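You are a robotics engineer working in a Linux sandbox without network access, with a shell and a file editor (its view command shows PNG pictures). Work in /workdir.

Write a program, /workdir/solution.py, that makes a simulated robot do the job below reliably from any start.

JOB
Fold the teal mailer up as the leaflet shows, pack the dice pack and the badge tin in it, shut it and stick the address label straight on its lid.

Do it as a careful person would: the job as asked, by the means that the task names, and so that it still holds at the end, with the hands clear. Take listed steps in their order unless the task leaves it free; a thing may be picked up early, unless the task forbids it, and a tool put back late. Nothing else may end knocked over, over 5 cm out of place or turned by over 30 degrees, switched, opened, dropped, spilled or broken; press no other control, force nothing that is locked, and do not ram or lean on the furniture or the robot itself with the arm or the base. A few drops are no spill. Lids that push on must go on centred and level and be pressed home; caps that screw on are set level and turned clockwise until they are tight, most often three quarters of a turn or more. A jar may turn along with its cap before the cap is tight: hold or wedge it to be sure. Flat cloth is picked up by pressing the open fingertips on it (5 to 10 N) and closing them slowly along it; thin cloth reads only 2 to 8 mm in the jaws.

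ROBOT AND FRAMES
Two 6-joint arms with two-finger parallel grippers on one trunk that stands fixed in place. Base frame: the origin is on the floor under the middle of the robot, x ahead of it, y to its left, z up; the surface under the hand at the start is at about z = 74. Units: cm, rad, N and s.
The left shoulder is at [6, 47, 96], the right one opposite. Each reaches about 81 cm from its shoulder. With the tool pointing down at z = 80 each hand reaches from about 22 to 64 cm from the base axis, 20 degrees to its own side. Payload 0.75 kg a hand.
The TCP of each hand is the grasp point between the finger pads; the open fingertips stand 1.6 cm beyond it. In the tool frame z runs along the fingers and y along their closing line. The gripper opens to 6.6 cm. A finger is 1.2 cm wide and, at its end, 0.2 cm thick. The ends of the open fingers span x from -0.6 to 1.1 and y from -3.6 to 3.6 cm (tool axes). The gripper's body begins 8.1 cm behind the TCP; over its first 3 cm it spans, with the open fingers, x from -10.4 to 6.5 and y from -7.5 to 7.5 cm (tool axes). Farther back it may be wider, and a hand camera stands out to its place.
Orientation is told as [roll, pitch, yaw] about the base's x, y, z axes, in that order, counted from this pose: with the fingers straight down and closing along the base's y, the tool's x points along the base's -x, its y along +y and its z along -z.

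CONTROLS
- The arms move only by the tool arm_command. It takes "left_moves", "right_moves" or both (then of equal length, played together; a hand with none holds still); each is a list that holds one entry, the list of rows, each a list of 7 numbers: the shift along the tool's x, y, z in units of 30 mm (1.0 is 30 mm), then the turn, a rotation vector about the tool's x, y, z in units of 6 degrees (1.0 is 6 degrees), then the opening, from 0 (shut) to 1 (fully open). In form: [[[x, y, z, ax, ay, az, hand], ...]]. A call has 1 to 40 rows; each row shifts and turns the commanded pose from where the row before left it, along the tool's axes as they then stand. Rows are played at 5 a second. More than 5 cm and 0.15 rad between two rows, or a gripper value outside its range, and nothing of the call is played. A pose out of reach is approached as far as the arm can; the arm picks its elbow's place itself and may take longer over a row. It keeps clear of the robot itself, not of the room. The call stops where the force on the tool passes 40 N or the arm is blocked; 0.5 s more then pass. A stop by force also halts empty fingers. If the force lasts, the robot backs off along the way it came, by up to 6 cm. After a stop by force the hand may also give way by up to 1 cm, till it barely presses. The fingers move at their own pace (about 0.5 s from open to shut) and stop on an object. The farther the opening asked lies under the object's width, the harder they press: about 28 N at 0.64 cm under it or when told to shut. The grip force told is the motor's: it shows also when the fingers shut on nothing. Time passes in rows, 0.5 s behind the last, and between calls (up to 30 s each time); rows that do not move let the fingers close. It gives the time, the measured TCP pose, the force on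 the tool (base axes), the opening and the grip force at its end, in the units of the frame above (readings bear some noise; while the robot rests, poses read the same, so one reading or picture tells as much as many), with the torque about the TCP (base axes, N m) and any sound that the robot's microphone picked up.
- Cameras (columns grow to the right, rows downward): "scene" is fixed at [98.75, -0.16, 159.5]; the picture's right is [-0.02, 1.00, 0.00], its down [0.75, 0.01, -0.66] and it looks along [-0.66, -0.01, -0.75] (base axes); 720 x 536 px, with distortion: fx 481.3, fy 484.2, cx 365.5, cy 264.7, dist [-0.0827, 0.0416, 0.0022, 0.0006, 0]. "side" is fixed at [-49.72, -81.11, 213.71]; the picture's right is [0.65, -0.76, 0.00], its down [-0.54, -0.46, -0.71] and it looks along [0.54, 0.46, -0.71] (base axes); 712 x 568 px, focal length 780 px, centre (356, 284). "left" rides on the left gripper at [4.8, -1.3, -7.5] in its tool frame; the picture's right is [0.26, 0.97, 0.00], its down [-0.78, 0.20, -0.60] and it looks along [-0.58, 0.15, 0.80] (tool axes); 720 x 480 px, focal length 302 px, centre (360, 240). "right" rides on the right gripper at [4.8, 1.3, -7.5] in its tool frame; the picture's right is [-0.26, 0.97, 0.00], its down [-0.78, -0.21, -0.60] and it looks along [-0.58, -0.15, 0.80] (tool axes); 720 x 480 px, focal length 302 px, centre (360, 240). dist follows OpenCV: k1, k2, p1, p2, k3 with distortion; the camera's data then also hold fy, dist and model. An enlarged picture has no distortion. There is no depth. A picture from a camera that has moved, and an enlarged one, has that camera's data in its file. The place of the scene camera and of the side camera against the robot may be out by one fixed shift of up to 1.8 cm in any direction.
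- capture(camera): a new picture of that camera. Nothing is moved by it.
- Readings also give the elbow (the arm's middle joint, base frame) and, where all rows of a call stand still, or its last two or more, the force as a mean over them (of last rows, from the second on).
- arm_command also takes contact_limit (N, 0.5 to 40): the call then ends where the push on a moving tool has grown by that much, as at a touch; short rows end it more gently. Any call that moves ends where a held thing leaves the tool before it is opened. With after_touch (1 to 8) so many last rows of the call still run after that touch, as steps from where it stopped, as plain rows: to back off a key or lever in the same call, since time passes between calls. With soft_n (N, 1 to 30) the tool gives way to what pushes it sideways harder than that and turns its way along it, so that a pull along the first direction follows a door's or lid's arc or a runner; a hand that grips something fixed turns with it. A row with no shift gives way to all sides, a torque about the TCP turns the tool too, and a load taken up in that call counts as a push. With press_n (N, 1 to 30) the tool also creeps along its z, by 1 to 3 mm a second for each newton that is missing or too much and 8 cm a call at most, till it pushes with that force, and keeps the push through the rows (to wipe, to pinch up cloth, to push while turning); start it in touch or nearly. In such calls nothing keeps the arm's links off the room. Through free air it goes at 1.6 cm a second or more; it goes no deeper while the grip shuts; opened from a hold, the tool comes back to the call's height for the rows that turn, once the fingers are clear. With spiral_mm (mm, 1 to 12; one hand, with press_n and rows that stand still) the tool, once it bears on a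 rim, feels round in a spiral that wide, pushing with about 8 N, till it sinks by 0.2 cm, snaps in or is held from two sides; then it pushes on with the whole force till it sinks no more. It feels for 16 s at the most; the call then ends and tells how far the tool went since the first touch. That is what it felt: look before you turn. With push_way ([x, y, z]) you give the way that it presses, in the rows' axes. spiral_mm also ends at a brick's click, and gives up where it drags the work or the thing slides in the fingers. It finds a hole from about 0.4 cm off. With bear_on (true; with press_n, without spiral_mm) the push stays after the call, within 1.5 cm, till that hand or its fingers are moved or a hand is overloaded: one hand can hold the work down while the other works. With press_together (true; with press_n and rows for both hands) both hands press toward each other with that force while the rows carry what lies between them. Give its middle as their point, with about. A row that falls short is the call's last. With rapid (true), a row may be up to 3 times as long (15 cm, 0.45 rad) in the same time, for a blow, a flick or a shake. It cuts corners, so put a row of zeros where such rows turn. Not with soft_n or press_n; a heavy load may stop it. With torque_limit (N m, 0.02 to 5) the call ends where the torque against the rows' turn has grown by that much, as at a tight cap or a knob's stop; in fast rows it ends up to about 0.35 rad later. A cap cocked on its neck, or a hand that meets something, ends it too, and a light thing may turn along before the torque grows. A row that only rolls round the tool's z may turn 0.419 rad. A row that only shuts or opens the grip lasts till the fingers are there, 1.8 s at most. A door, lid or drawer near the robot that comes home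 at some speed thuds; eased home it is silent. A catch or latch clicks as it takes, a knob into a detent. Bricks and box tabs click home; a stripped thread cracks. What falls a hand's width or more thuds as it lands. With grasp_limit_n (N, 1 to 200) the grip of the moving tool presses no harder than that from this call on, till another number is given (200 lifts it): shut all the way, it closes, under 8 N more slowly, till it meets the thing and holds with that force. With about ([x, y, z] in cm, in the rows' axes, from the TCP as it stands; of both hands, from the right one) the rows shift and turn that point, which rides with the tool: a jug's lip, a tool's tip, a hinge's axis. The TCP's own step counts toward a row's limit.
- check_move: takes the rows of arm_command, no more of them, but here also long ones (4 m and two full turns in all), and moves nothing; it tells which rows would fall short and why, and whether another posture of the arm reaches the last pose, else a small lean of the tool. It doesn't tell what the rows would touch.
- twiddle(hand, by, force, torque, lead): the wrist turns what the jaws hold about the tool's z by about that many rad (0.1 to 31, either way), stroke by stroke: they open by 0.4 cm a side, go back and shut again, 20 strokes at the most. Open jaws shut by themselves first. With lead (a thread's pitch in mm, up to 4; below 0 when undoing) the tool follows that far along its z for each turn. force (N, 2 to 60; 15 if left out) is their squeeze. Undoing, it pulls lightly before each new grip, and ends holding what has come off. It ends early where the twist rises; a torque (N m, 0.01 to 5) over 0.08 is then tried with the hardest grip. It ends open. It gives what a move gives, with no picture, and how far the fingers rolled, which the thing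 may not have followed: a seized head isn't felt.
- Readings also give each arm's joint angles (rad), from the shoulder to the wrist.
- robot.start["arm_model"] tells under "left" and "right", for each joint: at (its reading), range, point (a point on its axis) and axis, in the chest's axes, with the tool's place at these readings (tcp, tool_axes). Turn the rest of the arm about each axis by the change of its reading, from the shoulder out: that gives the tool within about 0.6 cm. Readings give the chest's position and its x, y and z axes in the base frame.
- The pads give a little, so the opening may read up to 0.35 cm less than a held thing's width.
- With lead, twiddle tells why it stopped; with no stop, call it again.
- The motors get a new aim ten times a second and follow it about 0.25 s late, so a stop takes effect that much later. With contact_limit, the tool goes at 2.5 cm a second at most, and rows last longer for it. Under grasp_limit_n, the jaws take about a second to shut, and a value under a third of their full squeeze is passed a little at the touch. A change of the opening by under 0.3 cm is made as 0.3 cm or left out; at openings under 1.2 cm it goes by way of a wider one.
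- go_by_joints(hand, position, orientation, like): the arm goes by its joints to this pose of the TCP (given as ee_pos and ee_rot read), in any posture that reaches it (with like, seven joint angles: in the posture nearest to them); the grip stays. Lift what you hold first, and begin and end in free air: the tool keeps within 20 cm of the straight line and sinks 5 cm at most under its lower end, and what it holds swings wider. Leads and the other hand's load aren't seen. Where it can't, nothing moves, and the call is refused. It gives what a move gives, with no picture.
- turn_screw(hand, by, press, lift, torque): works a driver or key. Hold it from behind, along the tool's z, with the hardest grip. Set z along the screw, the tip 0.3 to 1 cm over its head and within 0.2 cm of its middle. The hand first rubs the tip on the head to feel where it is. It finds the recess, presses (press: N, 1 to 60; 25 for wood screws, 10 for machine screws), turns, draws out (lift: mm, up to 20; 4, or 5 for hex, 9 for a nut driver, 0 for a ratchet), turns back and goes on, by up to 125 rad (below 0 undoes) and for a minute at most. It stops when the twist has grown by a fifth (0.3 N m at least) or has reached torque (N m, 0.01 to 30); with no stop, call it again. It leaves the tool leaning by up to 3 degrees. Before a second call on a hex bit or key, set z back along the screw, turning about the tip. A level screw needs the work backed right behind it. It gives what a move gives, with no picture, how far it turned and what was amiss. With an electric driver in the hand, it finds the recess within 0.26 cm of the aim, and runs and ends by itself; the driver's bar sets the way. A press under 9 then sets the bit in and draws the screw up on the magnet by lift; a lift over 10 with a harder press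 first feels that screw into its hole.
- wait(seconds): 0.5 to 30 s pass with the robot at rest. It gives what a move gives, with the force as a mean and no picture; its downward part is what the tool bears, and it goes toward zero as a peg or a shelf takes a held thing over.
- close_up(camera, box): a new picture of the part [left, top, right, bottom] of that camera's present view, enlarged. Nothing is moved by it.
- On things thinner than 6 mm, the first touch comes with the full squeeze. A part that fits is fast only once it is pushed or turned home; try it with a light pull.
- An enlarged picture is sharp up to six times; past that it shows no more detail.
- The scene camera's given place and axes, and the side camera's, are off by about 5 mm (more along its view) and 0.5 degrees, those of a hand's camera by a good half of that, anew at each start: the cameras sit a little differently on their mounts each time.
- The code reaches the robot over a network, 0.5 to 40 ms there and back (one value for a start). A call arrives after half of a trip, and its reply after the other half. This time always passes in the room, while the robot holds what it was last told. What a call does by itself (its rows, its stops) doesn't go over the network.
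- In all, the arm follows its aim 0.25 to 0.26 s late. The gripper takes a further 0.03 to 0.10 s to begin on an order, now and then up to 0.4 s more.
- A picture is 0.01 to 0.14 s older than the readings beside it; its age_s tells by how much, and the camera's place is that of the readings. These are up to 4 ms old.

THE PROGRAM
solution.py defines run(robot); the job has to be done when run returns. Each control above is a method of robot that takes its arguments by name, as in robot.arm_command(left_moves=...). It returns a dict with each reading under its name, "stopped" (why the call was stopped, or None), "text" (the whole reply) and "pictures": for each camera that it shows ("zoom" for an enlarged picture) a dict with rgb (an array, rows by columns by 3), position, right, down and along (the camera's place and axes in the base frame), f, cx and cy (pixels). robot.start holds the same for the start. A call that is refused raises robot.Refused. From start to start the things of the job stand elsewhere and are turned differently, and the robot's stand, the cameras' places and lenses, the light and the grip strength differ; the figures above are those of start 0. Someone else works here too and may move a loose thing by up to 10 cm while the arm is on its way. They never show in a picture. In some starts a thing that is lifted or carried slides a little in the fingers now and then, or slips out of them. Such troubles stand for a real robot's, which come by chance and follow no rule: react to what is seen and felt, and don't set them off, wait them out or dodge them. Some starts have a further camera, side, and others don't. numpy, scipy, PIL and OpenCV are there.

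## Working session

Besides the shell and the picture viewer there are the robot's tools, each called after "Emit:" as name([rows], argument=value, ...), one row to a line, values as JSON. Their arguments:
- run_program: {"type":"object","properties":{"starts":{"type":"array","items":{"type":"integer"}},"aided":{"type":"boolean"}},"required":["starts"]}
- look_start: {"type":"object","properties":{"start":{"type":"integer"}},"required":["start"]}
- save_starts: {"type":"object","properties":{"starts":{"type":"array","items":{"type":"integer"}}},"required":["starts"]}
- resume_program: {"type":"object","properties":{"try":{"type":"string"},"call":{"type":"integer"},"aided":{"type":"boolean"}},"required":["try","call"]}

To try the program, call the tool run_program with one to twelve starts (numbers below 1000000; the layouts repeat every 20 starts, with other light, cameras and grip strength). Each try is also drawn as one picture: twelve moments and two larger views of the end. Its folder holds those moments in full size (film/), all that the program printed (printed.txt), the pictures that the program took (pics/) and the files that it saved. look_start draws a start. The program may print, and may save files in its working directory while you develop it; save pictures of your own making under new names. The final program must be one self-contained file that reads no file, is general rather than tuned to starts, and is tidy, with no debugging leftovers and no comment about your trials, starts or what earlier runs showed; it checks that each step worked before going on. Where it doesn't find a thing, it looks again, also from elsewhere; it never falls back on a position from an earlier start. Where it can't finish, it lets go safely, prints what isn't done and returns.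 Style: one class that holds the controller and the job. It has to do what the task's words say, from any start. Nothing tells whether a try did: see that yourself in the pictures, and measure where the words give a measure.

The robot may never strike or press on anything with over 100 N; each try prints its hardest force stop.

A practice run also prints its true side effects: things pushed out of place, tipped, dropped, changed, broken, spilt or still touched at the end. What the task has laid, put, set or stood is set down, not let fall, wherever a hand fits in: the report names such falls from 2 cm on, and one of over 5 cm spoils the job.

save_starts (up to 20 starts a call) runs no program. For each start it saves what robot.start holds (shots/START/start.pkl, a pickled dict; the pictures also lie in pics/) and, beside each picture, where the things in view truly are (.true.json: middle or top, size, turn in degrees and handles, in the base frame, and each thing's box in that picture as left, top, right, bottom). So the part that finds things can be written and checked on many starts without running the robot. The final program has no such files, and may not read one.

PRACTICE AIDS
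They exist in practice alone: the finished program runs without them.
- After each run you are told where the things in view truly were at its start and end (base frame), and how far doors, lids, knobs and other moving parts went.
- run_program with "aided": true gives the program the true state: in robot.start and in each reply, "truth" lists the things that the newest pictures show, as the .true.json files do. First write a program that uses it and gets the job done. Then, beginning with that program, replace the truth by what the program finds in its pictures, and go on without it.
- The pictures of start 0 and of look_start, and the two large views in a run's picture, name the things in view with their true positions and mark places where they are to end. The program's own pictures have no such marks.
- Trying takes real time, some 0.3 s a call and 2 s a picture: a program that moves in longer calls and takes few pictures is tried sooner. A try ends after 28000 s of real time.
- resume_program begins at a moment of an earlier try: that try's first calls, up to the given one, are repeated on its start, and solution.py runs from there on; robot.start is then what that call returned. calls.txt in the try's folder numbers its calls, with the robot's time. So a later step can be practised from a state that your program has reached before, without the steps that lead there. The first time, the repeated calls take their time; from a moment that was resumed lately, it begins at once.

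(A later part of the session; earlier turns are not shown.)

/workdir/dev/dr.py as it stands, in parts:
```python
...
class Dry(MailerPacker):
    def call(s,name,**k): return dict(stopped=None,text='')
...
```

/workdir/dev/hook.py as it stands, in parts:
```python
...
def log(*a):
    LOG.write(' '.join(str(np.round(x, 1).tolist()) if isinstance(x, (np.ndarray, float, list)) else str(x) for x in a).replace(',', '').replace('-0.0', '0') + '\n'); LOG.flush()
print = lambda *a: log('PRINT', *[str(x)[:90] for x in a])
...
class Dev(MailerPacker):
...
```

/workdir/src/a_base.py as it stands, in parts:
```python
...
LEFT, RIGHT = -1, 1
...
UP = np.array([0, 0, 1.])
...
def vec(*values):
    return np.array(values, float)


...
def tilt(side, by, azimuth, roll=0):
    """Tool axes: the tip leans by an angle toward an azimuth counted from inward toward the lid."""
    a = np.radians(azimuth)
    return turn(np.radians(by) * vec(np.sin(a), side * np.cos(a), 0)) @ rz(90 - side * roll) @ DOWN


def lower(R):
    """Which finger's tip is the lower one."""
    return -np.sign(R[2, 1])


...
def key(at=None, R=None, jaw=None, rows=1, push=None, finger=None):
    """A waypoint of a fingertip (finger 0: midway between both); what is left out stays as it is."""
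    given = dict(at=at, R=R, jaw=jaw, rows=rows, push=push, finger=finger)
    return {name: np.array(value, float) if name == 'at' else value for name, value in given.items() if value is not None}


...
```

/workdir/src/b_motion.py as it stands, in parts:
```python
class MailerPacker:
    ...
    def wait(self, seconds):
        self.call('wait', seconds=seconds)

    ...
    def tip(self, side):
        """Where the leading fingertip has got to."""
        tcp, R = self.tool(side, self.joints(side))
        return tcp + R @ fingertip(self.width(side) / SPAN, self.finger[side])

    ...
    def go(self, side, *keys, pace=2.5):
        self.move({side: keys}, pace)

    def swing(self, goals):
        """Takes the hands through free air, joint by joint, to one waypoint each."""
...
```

```bash
cd /workdir; dev/l; dev/rd . 312 345 | cut -c1-220
```

```text
/workdir/runs/082_start17
== 13 shutting the lid @312 t=837 cpu=0
326 leave [3.3 -0.3 -84.4] 41 17 34 | l 39/-1 tf -15/47 rwt 90/76 riw 90/103
PRINT Trying again: the mailer does not look as expected
337 shut [8.2 3.7 -117.3] 112 20 43 | fw 73/90 bw 81/89 l 93/-1 tf 76/47
PRINT Not done: shutting the lid (the mailer does not look as expected).
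END 343 t 924.1
313 swing 841 | L w6.60 F 9 -2 -3 @ -19.2 -4.5 22.1 e -0.2 0.0 0.1 | R w0.00 F 3 2 5 @ 14.8 -1.7 12.1 e -0.2 0.3 0.1
314 press_strip 844 | L w6.60 F 8 -2 -3 @ -19.2 -4.4 22.1 e -0.2 0.1 0.1 | R w0.00 F -6 -4 18 @ 8.8 -1.1 6.3 e -0.1 -0.1 -0.1
315 swing 847 | L w5.30 F -8 5 -3 @ -19.7 -2.3 24.6 e 0.0 -0.0 0.2 | R w0.00 F -3 -4 18 @ 8.7 -1.1 6.3 e -0.1 -0.1 -0.1
316 pinch_tuck 849 | L w5.30 F -10 7 -4 @ -11.9 2.4 25.2 e -0.1 0.1 0.3 | R w0.00 F -3 -3 18 @ 8.7 -1.0 6.3 e -0.2 -0.0 -0.0
317 pinch 853 | L w0.20 F -8 9 6 @ -2.8 5.0 18.9 e -0.3 0.1 0.3 | R w0.00 F -4 -4 17 @ 8.7 -1.0 6.3 e -0.1 0.0 -0.1
318 crease_tuck 858 | L w0.22 F 0 -4 14 @ -2.6 4.6 16.8 e -0.1 -0.2 0.1 | R w0.00 F -2 -3 18 @ 8.7 -1.0 6.3 e -0.2 0.0 -0.0
319 wait 862 | L w0.22 F 0 -3 13 @ -2.7 4.5 16.7 e -0.2 -0.2 -0.0 | R w0.00 F -1 -2 18 @ 8.7 -1.0 6.3 e -0.2 0.0 -0.0
320 crease_tuck 864 | L w0.20 F 0 -3 -2 @ -2.6 4.8 18.2 e -0.1 0.1 0.2 | R w0.00 F -2 -2 18 @ 8.7 -1.0 6.3 e -0.2 -0.0 -0.0
321 leave 868 | L w3.30 F 5 -9 -1 @ -16.1 -3.8 22.2 e -0.1 0.2 0.2 | R w0.00 F -2 -2 18 @ 8.7 -1.0 6.3 e -0.2 -0.0 -0.0
322 swing 875 | L w6.60 F 1 -2 4 @ -19.1 -4.4 22.1 e -0.2 -0.1 0.1 | R w0.00 F -1 -2 17 @ 8.7 -1.0 6.3 e -0.2 0.0 -0.1
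323 leave 878 | L w6.60 F 0 -1 3 @ -19.1 -4.5 22.1 e -0.1 -0.1 0.1 | R w0.00 F 7 5 -13 @ 13.0 -1.9 10.8 e -0.0 0.1 -0.2
324 swing 881 | L w6.60 F -0 -2 3 @ -19.1 -4.5 22.1 e -0.2 -0.1 0.1 | R w6.60 F 1 0 -10 @ 19.1 -3.6 21.8 e -0.0 0.0 -0.2
327 jump 888 | L w6.60 F 1 -1 -5 @ -5.2 -33.5 21.8 e 0.1 -0.2 -0.3 | R w6.60 F 2 1 -7 @ 2.0 4.1 22.1 e -0.2 -0.0 0.1
328 jump 889 | L w6.60 F 1 -1 -5 @ -5.2 -33.5 21.8 e 0.1 -0.2 -0.3 | R w6.60 F 0 0 -5 @ 2.2 4.2 21.8 e 0.2 0.1 -0.3
329 withdraw 892 | L w6.60 F 4 -1 -6 @ -5.7 -38.8 24.6 e -0.4 -5.4 2.5 | R w6.60 F 0 1 -3 @ 2.3 4.2 21.8 e 0.2 0.1 -0.3
330 withdraw 896 | L w6.60 F 5 -2 -5 @ -5.8 -38.8 24.6 e -0.4 -5.4 2.5 | R w6.60 F 10 3 -4 @ 3.3 9.1 24.9 e 1.3 5.0 2.8
331 jump 898 | L w6.60 F -7 6 -4 @ -5.3 -39.0 24.6 e 0.0 -5.6 2.6 | R w6.60 F 7 4 -4 @ 3.4 9.1 24.8 e 1.4 5.0 2.8
332 jump 900 | L w6.60 F -5 5 -3 @ -5.4 -38.9 24.7 e -0.1 0.0 0.0 | R w6.60 F -8 -8 -4 @ 5.4 12.2 24.8 e 3.4 8.1 2.8
335 swing 906 | L w6.60 F 1 -0 4 @ 10.4 -16.5 22.0 e 0.1 -0.0 -0.0 | R w6.60 F 8 -3 -2 @ -3.0 19.1 22.1 e -0.2 -0.1 0.1
338 jump 912 | L w6.60 F 2 -1 -2 @ 12.8 -17.7 21.7 e 0.1 -0.2 -0.3 | R w6.60 F 5 -2 -2 @ 6.2 19.9 22.1 e -0.2 -0.1 0.1
339 jump 913 | L w6.60 F 0 1 -2 @ 12.8 -17.7 21.6 e 0.1 -0.2 -0.4 | R w6.60 F 1 0 -8 @ 6.4 19.9 22.3 e 0.2 -0.1 0.2
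340 withdraw 916 | L w6.60 F 4 -9 -3 @ 13.7 -22.6 24.5 e 1.0 -5.1 2.5 | R w6.60 F 2 -1 -6 @ 6.4 19.9 22.3 e 0.2 -0.1 0.2
341 withdraw 920 | L w6.60 F 4 -7 -4 @ 13.8 -22.6 24.5 e 1.1 -5.1 2.5 | R w6.60 F -6 6 -2 @ 6.0 24.9 25.5 e -0.2 5.0 3.4
342 jump 922 | L w6.60 F 1 -2 -6 @ 12.0 -47.0 24.0 e -0.7 -29.5 2.0 | R w6.60 F -4 6 -1 @ 5.9 24.9 25.5 e -0.3 5.0 3.4
343 jump 924 | L w6.60 F 5 -4 -4 @ 12.0 -47.0 24.1 e -0.0 0.0 0.2 | R w6.60 F -7 -6 -2 @ 3.9 4.5 24.7 e -2.3 -15.4 2.6
```

View /workdir/runs/082_start17/film.png

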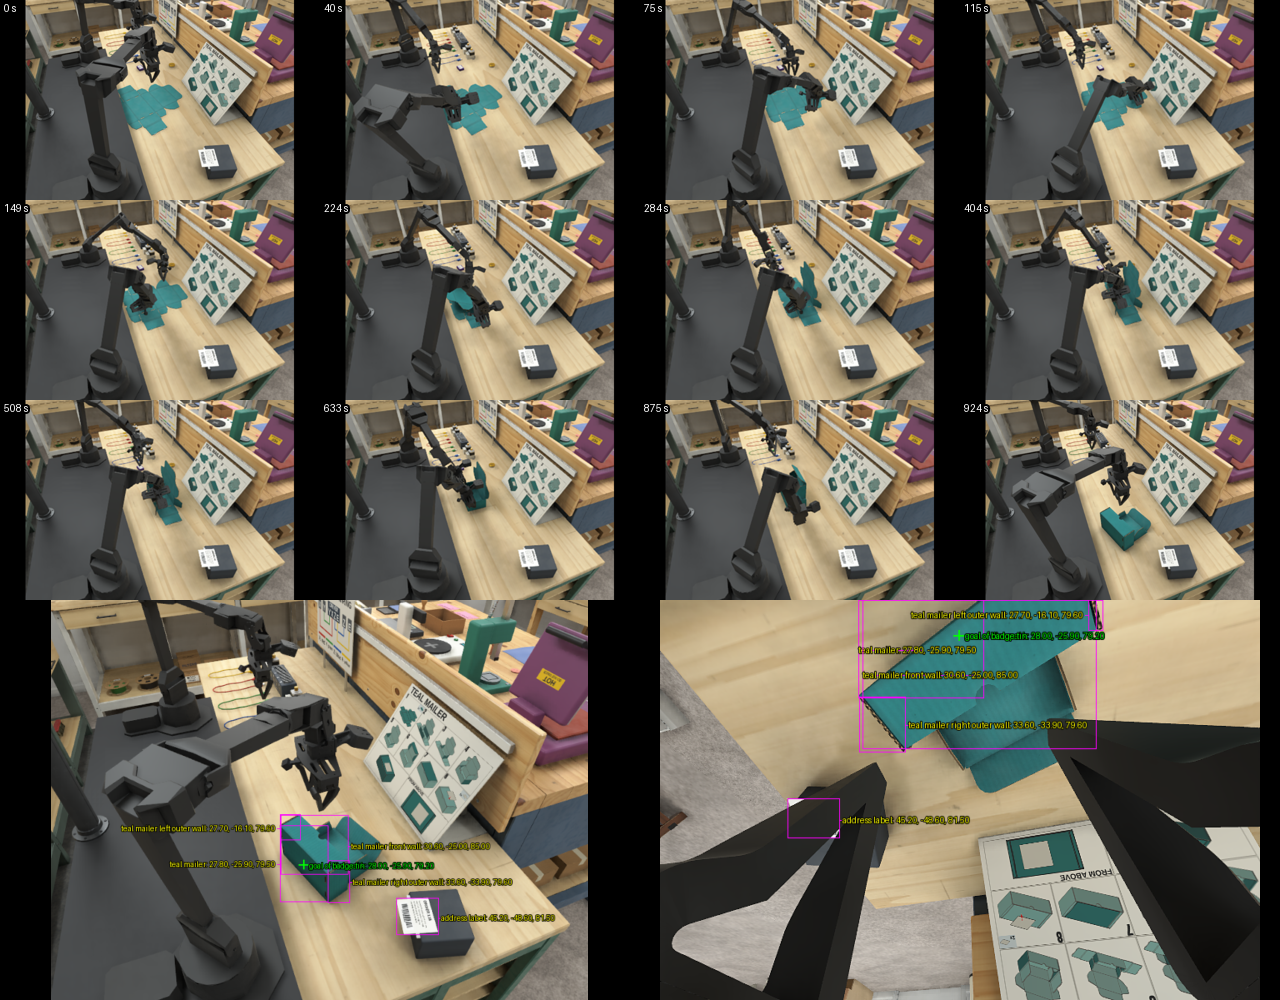

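```bash
cd /workdir; dev/l 075_start17 10 13 | cut -c1-200; cat dev/hook.py | head -120
```

```text
/workdir/runs/075_start17
== 10 locking the right wall @240 t=619 cpu=50
244 CLICK roll_side<lock_side<_run_code
251 leave [0 0.0 0.7] 211 89 6 | rfe 96/90 row 93/90 rwt 92/94 riw 92/86
== 11 packing @253 t=671 cpu=52
255   tin met 0.94 [-0.3 0.1 0.0]
258   tin met 1.00 [-0.2 0.2 0.0]
267   tin met 0.95 [0.2 0 0.0]
271 look_inside [0.0 0.0 0.1] 424 97 10 | rfe 90/90
273   pack met 0.91 [-0.5 -0.1 -0.3]
276   pack met 0.99 [-0.4 0 -0.1]
284   pack met 0.96 [0.2 0.0 0.4]
288 look_inside [0.1 0.0 0] 413 97 14 |
== 12 folding the wings @288 t=761 cpu=58
300 leave [0.1 0.1 0.6] 438 95 18 | l 3/2 llw 103/100
312 leave [0.1 0 0] 438 97 19 | l 2/2 rlw 101/100
== 13 shutting the lid @312 t=837 cpu=62
326 leave [-0.1 0.1 0.4] 399 93 21 | l -2/-1 tf 48/47
332 STOP row 10 (left hand): the held thing left the tool; the commanded  shut_lid<next_step<shut
342 leave [3.3 3.0 -13.3] 38 13 26 | l 94/91 tf 24/88 llw 106/90 rwt 90/86 riw 90/93
PRINT Trying again: the mailer does not look as expected
353 shut [4.6 -3.8 -0.6] 173 53 34 | l 55/90 tf 75/90
PRINT Not done: shutting the lid sticking the label on (the mailer does not look as expected).
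END 359 t 978.1


# ---- development wrapper (never in the final build)
import base64, copy, pickle, time, traceback, inspect
LOG = open('log.txt', 'w')
def log(*a):
    LOG.write(' '.join(str(np.round(x, 1).tolist()) if isinstance(x, (np.ndarray, float, list)) else str(x) for x in a).replace(',', '').replace('-0.0', '0') + '\n'); LOG.flush()
print = lambda *a: log('PRINT', *[str(x)[:90] for x in a])
def short(n): return ''.join(w[0] for w in {'front': 'front wall', 'back': 'back wall', 'tuck': 'tuck flap'}.get(n, n.replace(' wing', ' lid wing')).split())
AB = {short(n): n for n in NAMES[1:]}
KEEP = ('balance', 'labelled', 'outlook', 'locked', 'box', 'folds', 'places', 'clicked', 'cal', 'sense', 'finger', 'sent', 'aim', 'push', 'jaw', 'gauge', 'T', 'TF', 'shown')
class Dev(MailerPacker):
    n = 0; gauge = None; fmax = 0
    def __init__(s, robot):
        s.T = {}; s.TF = {}; s.shown = {}; s.rec = []; s.marks = {}; s.pics = 0; s.t0 = time.process_time()
        super().__init__(robot)
        if STATE:
            s.__dict__.update(pickle.loads(base64.b64decode(STATE))); s.sightings = [1, 2]
    def state(s): return copy.deepcopy({k: getattr(s, k) for k in KEEP} | {'n': s.n})
    def where(s): return '<'.join([f.function for f in inspect.stack(0) if f.function not in ('call', 'play', 'move', 'go', '<lambda>', 'insist', 'send', '<module>', 'where', 'wrapped', 'run')][:3])
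    def call(s, name, **a):
        r = super().call(name, **a); s.n += 1
        for t in r.get('truth', []):
            s.T[t['name']] = t
            if 'now' in t: s.TF[AB.get(''.join(w[0] for w in t['name'][12:].split()), t['name'])] = t['now']
        if 'click' in r['text']: log(s.n, 'CLICK', s.where())
        elif 'heard' in r['text']: log(s.n, [l for l in r['text'].split('\n') if 'heard' in l], s.where())
        if r['stopped']: log(s.n, 'STOP', r['stopped'][11:75], s.where())
        s.rec.append(dict(n=s.n, name=name, where=s.where(), t=s.reading['clock'], w=[s.width(k) for k in HANDS], F=[s.reading[h + '_ft_force'] for h in HANDS.values()], tip=[s.tip(k) for k in HANDS], goal=[s.goal(k)[0] for k in HANDS]))
        return r
    def play(s, steps):
        names = {f.function for f in inspect.stack(0)}
        if not PEEK or PEEK[0] not in names or names & {'swing', 'leave', 'press_strip', 'pin', 'steady'}: return super().play(steps)
        n = PEEK[1]
        for i in range(0, max(map(len, steps.values())), n):
            part = {k: p[i:i + n] for k, p in steps.items() if p[i:i + n]}; old = dict(s.TF); super().play(part); m = s.n
            for cam in PEEK[2:]: s.call('capture', camera=cam)
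            log(m, *[x for k in part for x in ('LR'[k > 0], s.tip(k), s.tip(k) - s.goal(k)[0], '%.2f' % s.width(k), vec(*s.reading[HANDS[k] + '_ft_force']).round().astype(int))], *['%s=%.0f' % (short(k), v) for k, v in s.TF.items() if abs(v - old.get(k, 0)) > 1.5], s.label_truth())
    def label_truth(s, always=0):
        t, b = s.T.get(LABEL), s.true_box()
        if not always and 'label' not in PEEK[0] or t is None: return ''
        o, B = box_frame(b); return vec(*(B.T @ (t['centre'] - o) - LABEL_SPOT), (t['yaw'] - np.degrees(b[2]) + 90) % 180 - 90)
    def true_box(s):
        m = s.T.get('teal mailer')
        return None if m is None else vec(*m['centre'][:2], np.radians(m['yaw']))
    def look(s, side):
        v = super().look(side)
        s.rec[-1].update(locked=set(s.locked), side=side, q=v['q'], cal=copy.deepcopy(s.cal), box=s.box.copy(), folds=dict(s.folds), TF=dict(s.TF), T=copy.deepcopy({k: t for k, t in s.T.items() if 'now' not in t}), gauge=s.gauge)
        return v
    def fit_arms(s, sightings):
        g = super().fit_arms(sightings); b = s.true_box()
        if b is not None: s.gauge = s.box - b
        log(s.n, 'cal agree %.2f' % g, 'edges', [int(v['edges'][4].sum()) for v in sightings[-1][1]], 'box', s.box * [1, 1, 57.3], 'gauge', None if b is None else s.gauge * [1, 1, 57.3])
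        if VERBOSE:
            for k in HANDS: log('   ', np.degrees(s.cal[k][:6]), s.cal[k][6:12] * 10, np.degrees(s.cal[k][12:]))
        return g
    def fit_card(s, views, *a):
        r = super().fit_card(views, *a); s.quality = (int(r[2].sum()), int(100 * r[2].sum() / max(1, len(r[2]))), int(100 * s.outline_error(views, r[0], r[1]))); return r
    def survey(s, scan=None):
        try: super().survey(scan)
        finally:
            s.marks['s%d' % s.n] = s.state()
            s.rec[-1].update(scan=scan, after=(s.box.copy(), dict(s.folds))); b = s.true_box()
            out = []
            for k, v in s.folds.items():
                t = s.TF.get(k, np.nan if b is None else 0); old = s.shown.get(k, (0, 0))
                if k in (scan or {}) or abs(v - old[0]) > 5 or abs(t - old[1]) > 5: out.append('%s %.0f/%.0f' % (short(k), v, t)); s.shown[k] = (v, t)
            log(s.n, s.rec[-3]['where'].split('<')[-1][:12] if len(s.rec) > 2 else '', s.box * [1, 1, 57.3] if b is None or s.gauge is None else (s.box - b - s.gauge) * [1, 1, 57.3], *s.quality, '|', *out)
    def find_thing(s, view, name, floor):
        met, p = super().find_thing(view, name, floor); t = s.T.get(name); s.rec[-1].update(thing=name, floor=floor)
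        e = '' if p is None else p * [1, 1, 57.3] if t is None or s.gauge is None else vec(*(p[:2] - t['centre'][:2] - s.gauge[:2]), 0 if name == TIN else (np.degrees(p[2]) - t['yaw'] + 90) % 180 - 90)
        log(s.n, ' ', name.split()[-1], 'met %.2f' % met, e); return met, p
    def see_label(s, *a):
        m, Q = super().see_label(*a); log(s.n, 'label off', (m - LABEL_SPOT)[:2], float(np.degrees(Q[1, 0])), 'true', s.label_truth(1)); return m, Q
    def clutter(s, spot):
        c = super().clutter(spot); log(s.n, 'clutter', spot, '%.3f' % c); return c
    def stages(s):
        def wrap(i, name, f):
            def wrapped():
                s.marks[i] = s.state(); log(f'== {i} {name} @{s.n} t={s.reading["clock"]:.0f} cpu={time.process_time() - s.t0:.0f}')
                f()
            return name, wrapped
        return [wrap(i, *st) for i, st in enumerate(super().stages())][FIRST:LAST + 1]
    def withdraw(s):
        s.marks.setdefault('w%d' % s.n, s.state()); s.marks.setdefault(LAST + 1, s.state()); super().withdraw()
def run(robot):
    d = Dev(robot)
    try: d.run()
    except Exception: log('EXC', traceback.format_exc()[-700:])
    finally:
        log('END', d.n, 't', d.reading['clock']); pickle.dump(dict(rec=d.rec, marks=d.marks), open('rec.pkl', 'wb'))
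```

```bash
cd /workdir; ls dev/x*.py; cat > dev/x9.py <<'EOF'

def _rel(s):
    def show(tag):
        r = s.call('capture', camera='right'); s.call('capture', camera='left')
        m = s.T.get('teal mailer')
        log(s.n, tag, s.tip(RIGHT), vec(*s.reading['right_ft_force']).round(), m and np.round(m['centre'], 2).tolist(), m and m['yaw'], [s.TF.get('right ' + k) for k in ('outer wall', 'wall top', 'inner wall')])
    show('held')
    s.call('close_up', camera='right', box=[260, 240, 500, 400])
    s.go(RIGHT, key(push=0, rows=2)); show('free')
    for k in ((9.1, -1, 6.7), (9.35, -1, 7.05), (9.6, -1, 7.4), (10.5, -1, 8.4)):
        s.go(RIGHT, key(k, rows=2)); show('step')
    s.call('close_up', camera='right', box=[260, 240, 500, 400])
    raise ValueError
Dev.release_strip = _rel
EOF
X=x9 dev/mk 13 13 075_start17
```

```text
dev/x1.py
dev/x10.py
dev/x2.py
075_start17 call 312
```

Emit:
resume_program(try="075_start17", call=312, aided=true)

```text
start 17: the program ran to its end; ended at 881 s after 29 calls; force stops 0; side effects: mailer right roll is still touched; picture: runs/083_start17/film.png
truly, at the start (base frame, cm): teal mailer middle [27.7, -2.0, 74.1], turned -76.0 degrees; dice pack middle [38.9, 36.6, 74.9], turned 100.0 degrees; teal mailer inside top [28.1, -1.9, 74.3], turned -76.0 degrees; badge tin middle [62.2, 31.9, 74.8], turned 169.0 degrees; address label middle [45.2, -48.6, 81.5], turned -107.0 degrees; teal mailer right outer wall middle [30.7, -13.9, 74.1], turned to -0.0 degrees (shut 90.0, open 0.0); teal mailer right wall top middle [31.4, -17.1, 74.1], turned to 0.0 degrees (shut 90.0, open 0.0); teal mailer right inner wall middle [32.2, -20.2, 74.1], turned to 0.0 degrees (shut 90.0, open 0.0); teal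 mailer right back ear middle [38.4, -11.1, 74.1], turned to 0.0 degrees (shut 90.0, open 0.0); teal mailer right front ear middle [22.5, -15.0, 74.1], turned to -0.0 degrees (shut 90.0, open 0.0); teal mailer left lid wing middle [41.4, 12.0, 74.1], turned to 0.0 degrees (shut 90.0, open 0.0); teal mailer left back ear middle [33.0, 11.0, 74.1], turned to 0.0 degrees (shut 90.0, open 0.0); teal mailer back wall middle [35.9, 0.0, 74.1], turned to -0.0 degrees (shut 90.0, open 0.0); teal mailer left inner wall middle [23.3, 16.3, 74.1], turned to 0.0 degrees (shut 90.0, open 0.0); teal mailer right lid wing middle [46.3, -8.1, 74.1], turned to 0.0 degrees (shut 90.0, open 0.0); teal mailer front wall middle [19.6, -3.9, 74.1], turned to 0.0 degrees (shut 90.0, open 0.0)
truly, at the end (base frame, cm): teal mailer middle [36.7, -0.5, 75.3], turned -92.0 degrees; dice pack middle [36.4, 3.1, 76.0], turned -2.0 degrees; teal mailer inside top [37.1, -0.5, 75.4], turned -92.0 degrees; badge tin middle [36.0, -3.5, 76.6], turned -151.0 degrees; address label middle [45.2, -48.6, 81.5], turned -107.0 degrees; teal mailer right wall top middle [36.8, -9.0, 82.0], turned to 89.1 degrees (shut 90.0, open 0.0); teal mailer right outer wall middle [36.6, -9.5, 79.1], turned to 89.5 degrees (shut 90.0, open 0.0); teal mailer right inner wall middle [36.6, -8.8, 79.0], turned to 90.2 degrees (shut 90.0, open 0.0); teal mailer right back ear middle [39.7, -9.3, 78.7], turned to 89.5 degrees (shut 90.0, open 0.0); teal mailer right lid wing middle [40.7, -7.4, 87.0], turned to 100.3 degrees (shut 90.0, open 0.0); teal mailer front wall middle [31.5, 0.0, 78.5], turned to 89.6 degrees (shut 90.0, open 0.0); teal mailer back wall middle [42.3, -0.4, 77.9], turned to 89.4 degrees (shut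 90.0, open 0.0); teal mailer lid middle [43.0, 0.3, 86.0], turned to -1.1 degrees (shut 90.0, open 0.0); teal mailer tuck flap middle [41.7, 0.9, 93.1], turned to 47.7 degrees (shut 90.0, open 0.0); teal mailer left lid wing middle [41.1, 8.1, 85.6], turned to 100.2 degrees (shut 90.0, open 0.0); teal mailer left inner wall middle [37.2, 8.4, 77.5], turned to 87.9 degrees (shut 90.0, open 0.0)
truly, parts that move: teal mailer right outer wall turns from 90 (shut) to 0 (open) degrees: -0 at the start, -0 to 90.4 on the way, 89.5 at the end; teal mailer right wall top turns from 90 (shut) to 0 (open) degrees: 0 at the start, 0 to 93.7 on the way, 89.1 at the end; teal mailer right inner wall turns from 90 (shut) to 0 (open) degrees: 0 at the start, 0 to 90.2 on the way, 90.2 at the end; teal mailer right back ear turns from 90 (shut) to 0 (open) degrees: 0 at the start, 0 to 89.7 on the way, 89.5 at the end; teal mailer right front ear turns from 90 (shut) to 0 (open) degrees: -0 at the start, -0 to 90.1 on the way, 89.5 at the end; teal mailer left lid wing turns from 90 (shut) to 0 (open) degrees: 0 at the start, 0 to 100.3 on the way, 100.2 at the end; teal mailer left back ear turns from 90 (shut) to 0 (open) degrees: 0 at the start, 0 to 0 on the way, 0 at the end; teal mailer back wall turns from 90 (shut) to 0 (open) degrees: -0 at the start, -0 to 90.2 on the way, 89.4 at the end
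```

```bash
cd /workdir; dev/l | cut -c1-220; ls runs/083_start17/pics | tail -20; python3 - <<'E'
import glob,cv2,numpy as np
z=sorted(glob.glob('runs/083_start17/pics/*zoom*.png'))
print(z)
ims=[cv2.resize(cv2.imread(f),(640,427)) for f in z]
r=sorted(glob.glob('runs/083_start17/pics/*right*.png'))[-1:]; l=sorted(glob.glob('runs/083_start17/pics/*left*.png'))[-1:]
b=[cv2.resize(cv2.imread(f),(640,427)) for f in r+l]
cv2.imwrite('v/a.png',np.vstack([np.hstack(ims),np.hstack(b)]))
E
```

```text
/workdir/runs/083_start17
== 13 shutting the lid @312 t=837 cpu=0
324 held [8.7 -1.0 6.3] [-1.0 -1.0 16.0] [37.0 1.7 74.1] -91.0 [90.2 93.5 85.8]
328 free [8.6 -0.7 6.5] [2.0 2.0 3.0] [37.3 1.8 74.3] -92.0 [89.5 92.5 86.8]
331 step [9.0 -0.9 6.6] [7.0 7.0 -14.0] [37.1 1.4 74.3] -92.0 [89.5 92.0 87.3]
334 step [9.3 -1.0 7.0] [6.0 6.0 -13.0] [37.0 1.0 74.6] -92.0 [89.5 91.5 87.8]
337 step [9.6 -0.9 7.3] [7.0 6.0 -14.0] [36.9 0.6 74.8] -92.0 [89.5 90.9 88.4]
340 step [10.4 -1.0 8.3] [7.0 5.0 -14.0] [36.7 -0.5 75.3] -92.0 [89.5 89.1 90.2]
EXC line 1562 in run
    stage()
    ~~~~~^^
  File "solution.py" line 1656 in wrapped
    f()
    ~^^
  File "solution.py" line 1531 in shut
    self.insist(next_step lambda: self.folds['lid'] > 81 {'lid': (-10 94) 'tuck': (-20 110)} tries=8)
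    ~~~~~~~~~~~^^^^^^^^^^^^^^^^^^^^^^^^^^^^^^^^^^^^^^^^^^^^^^^^^^^^^^^^^^^^^^^^^^^^^^^^^^^^^^^^^^^^^^^^^^^^
  File "solution.py" line 862 in insist
    step()
    ~~~~^^
  File "solution.py" line 1528 in next_step
    return self.crease_tuck()
           ~~~~~~~~~~~~~~~~^^
  File "solution.py" line 1216 in crease_tuck
    self.release_strip()
    ~~~~~~~~~~~~~~~~~~^^
  File "solution.py" line 1683 in _rel
    raise ValueError
ValueError

END 341 t 880.6
377_left.json
377_left.png
379_right.json
379_right.png
380_left.json
380_left.png
382_right.json
382_right.png
383_left.json
383_left.png
385_right.json
385_right.png
386_left.json
386_left.png
388_right.json
388_right.png
389_left.json
389_left.png
390_zoom.json
390_zoom.png
['runs/083_start17/pics/374_zoom.png', 'runs/083_start17/pics/390_zoom.png']
```

View /workdir/v/a.png

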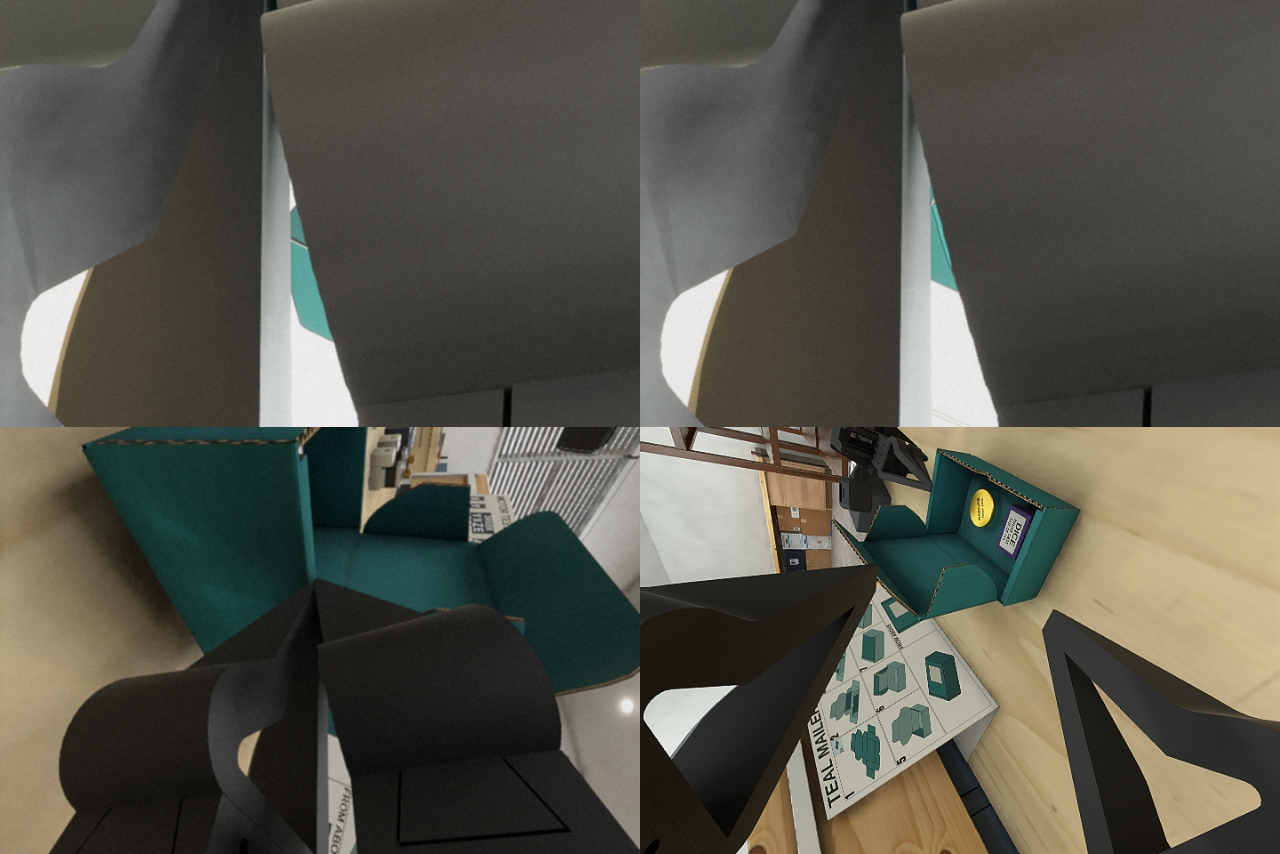

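```bash
cd /workdir; cat > dev/x9.py <<'EOF'

def _press(s):
    def show(tag):
        s.call('close_up', camera='right', box=[310, 140, 410, 207])
        m = s.T.get('teal mailer')
        log(s.n, tag, s.tip(RIGHT).round(2).tolist().__repr__(), vec(*s.reading['right_ft_force']).round(), m and np.round(m['centre'], 2).tolist(), m and m['yaw'], [s.TF.get('right ' + k) for k in ('outer wall', 'wall top', 'inner wall')])
    R = tilt(RIGHT, 72, 12)
    s.swing({RIGHT: key((15, -2, 12), R, 0)})
    s.go(RIGHT, key((9.4, -1, 8), finger=lower(R)), key((8.85, -1, 7), rows=2)); show('above')
    s.go(RIGHT, key((8.85, -1, 6.35), rows=3)); show('at')
    s.go(RIGHT, key(push=-4 * UP, rows=4)); show('4')
    s.go(RIGHT, key(push=-9 * UP, rows=4)); show('9')
    s.wait(20); show('later')
    s.go(RIGHT, key(push=0, rows=2), key((9.6, -1, 7.4), rows=5)); show('off')
    raise ValueError
Dev.press_strip = _press
EOF
X=x9 dev/mk 13 13 075_start17
```

```text
075_start17 call 312
```

Emit:
resume_program(try="075_start17", call=312, aided=true)

```text
start 17: the program ran to its end; ended at 869 s after 13 calls; force stops 0; side effects: mailer right roll is still touched; picture: runs/084_start17/film.png
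truly, at the start (base frame, cm): teal mailer middle [27.7, -2.0, 74.1], turned -76.0 degrees; dice pack middle [38.9, 36.6, 74.9], turned 100.0 degrees; teal mailer inside top [28.1, -1.9, 74.3], turned -76.0 degrees; badge tin middle [62.2, 31.9, 74.8], turned 169.0 degrees; address label middle [45.2, -48.6, 81.5], turned -107.0 degrees; teal mailer right outer wall middle [30.7, -13.9, 74.1], turned to -0.0 degrees (shut 90.0, open 0.0); teal mailer right wall top middle [31.4, -17.1, 74.1], turned to 0.0 degrees (shut 90.0, open 0.0); teal mailer right inner wall middle [32.2, -20.2, 74.1], turned to 0.0 degrees (shut 90.0, open 0.0); teal mailer right back ear middle [38.4, -11.1, 74.1], turned to 0.0 degrees (shut 90.0, open 0.0); teal mailer right front ear middle [22.5, -15.0, 74.1], turned to -0.0 degrees (shut 90.0, open 0.0); teal mailer left lid wing middle [41.4, 12.0, 74.1], turned to 0.0 degrees (shut 90.0, open 0.0); teal mailer left back ear middle [33.0, 11.0, 74.1], turned to 0.0 degrees (shut 90.0, open 0.0); teal mailer back wall middle [35.9, 0.0, 74.1], turned to -0.0 degrees (shut 90.0, open 0.0); teal mailer left inner wall middle [23.3, 16.3, 74.1], turned to 0.0 degrees (shut 90.0, open 0.0); teal mailer right lid wing middle [46.3, -8.1, 74.1], turned to 0.0 degrees (shut 90.0, open 0.0); teal mailer front wall middle [19.6, -3.9, 74.1], turned to 0.0 degrees (shut 90.0, open 0.0)
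truly, at the end (base frame, cm): teal mailer middle [37.0, 0.7, 74.7], turned -92.0 degrees; dice pack middle [36.6, 4.2, 75.6], turned -1.0 degrees; teal mailer inside top [37.4, 0.6, 74.9], turned -92.0 degrees; badge tin middle [36.2, -2.4, 75.9], turned -151.0 degrees; address label middle [45.2, -48.6, 81.5], turned -107.0 degrees; teal mailer right wall top middle [36.9, -8.1, 81.0], turned to 88.8 degrees (shut 90.0, open 0.0); teal mailer right outer wall middle [36.8, -8.6, 78.1], turned to 89.5 degrees (shut 90.0, open 0.0); teal mailer right inner wall middle [36.8, -7.8, 78.1], turned to 90.5 degrees (shut 90.0, open 0.0); teal mailer right front ear middle [33.8, -8.1, 78.0], turned to 89.5 degrees (shut 90.0, open 0.0); teal mailer right lid wing middle [40.2, -6.8, 86.1], turned to 100.4 degrees (shut 90.0, open 0.0); teal mailer front wall middle [31.6, 0.9, 77.8], turned to 89.6 degrees (shut 90.0, open 0.0); teal mailer back wall middle [42.4, 0.6, 77.5], turned to 90.1 degrees (shut 90.0, open 0.0); teal mailer lid middle [42.5, 1.0, 85.7], turned to 1.4 degrees (shut 90.0, open 0.0); teal mailer tuck flap middle [42.5, 1.3, 93.5], turned to 0.5 degrees (shut 90.0, open 0.0); teal mailer left lid wing middle [40.6, 8.9, 85.4], turned to 100.2 degrees (shut 90.0, open 0.0); teal mailer left inner wall middle [37.3, 9.4, 77.3], turned to 87.8 degrees (shut 90.0, open 0.0)
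truly, parts that move: teal mailer right outer wall turns from 90 (shut) to 0 (open) degrees: -0 at the start, -0 to 89.6 on the way, 89.5 at the end; teal mailer right wall top turns from 90 (shut) to 0 (open) degrees: 0 at the start, 0 to 93.7 on the way, 88.8 at the end; teal mailer right inner wall turns from 90 (shut) to 0 (open) degrees: 0 at the start, 0 to 90.5 on the way, 90.5 at the end; teal mailer right back ear turns from 90 (shut) to 0 (open) degrees: 0 at the start, 0 to 0 on the way, 0 at the end; teal mailer right front ear turns from 90 (shut) to 0 (open) degrees: -0 at the start, -0 to 89.5 on the way, 89.5 at the end; teal mailer left lid wing turns from 90 (shut) to 0 (open) degrees: 0 at the start, 0 to 100.3 on the way, 100.2 at the end; teal mailer left back ear turns from 90 (shut) to 0 (open) degrees: 0 at the start, 0 to 0 on the way, 0 at the end; teal mailer back wall turns from 90 (shut) to 0 (open) degrees: -0 at the start, -0 to 90.1 on the way, 90.1 at the end
```

```bash
cd /workdir; dev/l | head -9| cut -c1-220; cat > dev/zz.py <<'E'
import glob,cv2,numpy as np,sys
d=sorted(glob.glob('/workdir/runs/*'))[-1]
z=sorted(glob.glob(d+'/pics/*zoom*.png'))
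g=float(sys.argv[1]) if len(sys.argv)>1 else .55
ims=[(255*(cv2.resize(cv2.imread(f),(420,280))/255.)**g).astype('uint8') for f in z]
while len(ims)%3: ims.append(ims[0]*0)
cv2.imwrite('/workdir/v/a.png',np.vstack([np.hstack(ims[i:i+3]) for i in range(0,len(ims),3)]))
E
python3 dev/zz.py
```

```text
/workdir/runs/084_start17
== 13 shutting the lid @312 t=837 cpu=0
315 above [8.88 -0.97 7.06] [-6.0 -5.0 8.0] [37.0 1.7 74.1] -91.0 [89.5 93.7 85.6]
317 at [8.78 -0.99 6.4] [-6.0 -4.0 8.0] [37.0 1.7 74.1] -91.0 [89.5 93.7 85.6]
319 4 [8.74 -1.02 6.35] [-6.0 -2.0 11.0] [37.0 1.7 74.1] -91.0 [89.5 93.7 85.6]
321 9 [8.82 -1.01 6.33] [-4.0 -2.0 16.0] [37.0 1.7 74.2] -91.0 [89.5 93.7 85.6]
323 later [8.7 -0.99 6.29] [0.0 -3.0 18.0] [37.0 1.7 74.1] -91.0 [89.6 93.6 85.7]
325 off [9.48 -0.96 7.26] [6.0 6.0 -15.0] [37.0 0.7 74.7] -92.0 [89.5 88.8 90.5]
EXC  line 1562 in run
```

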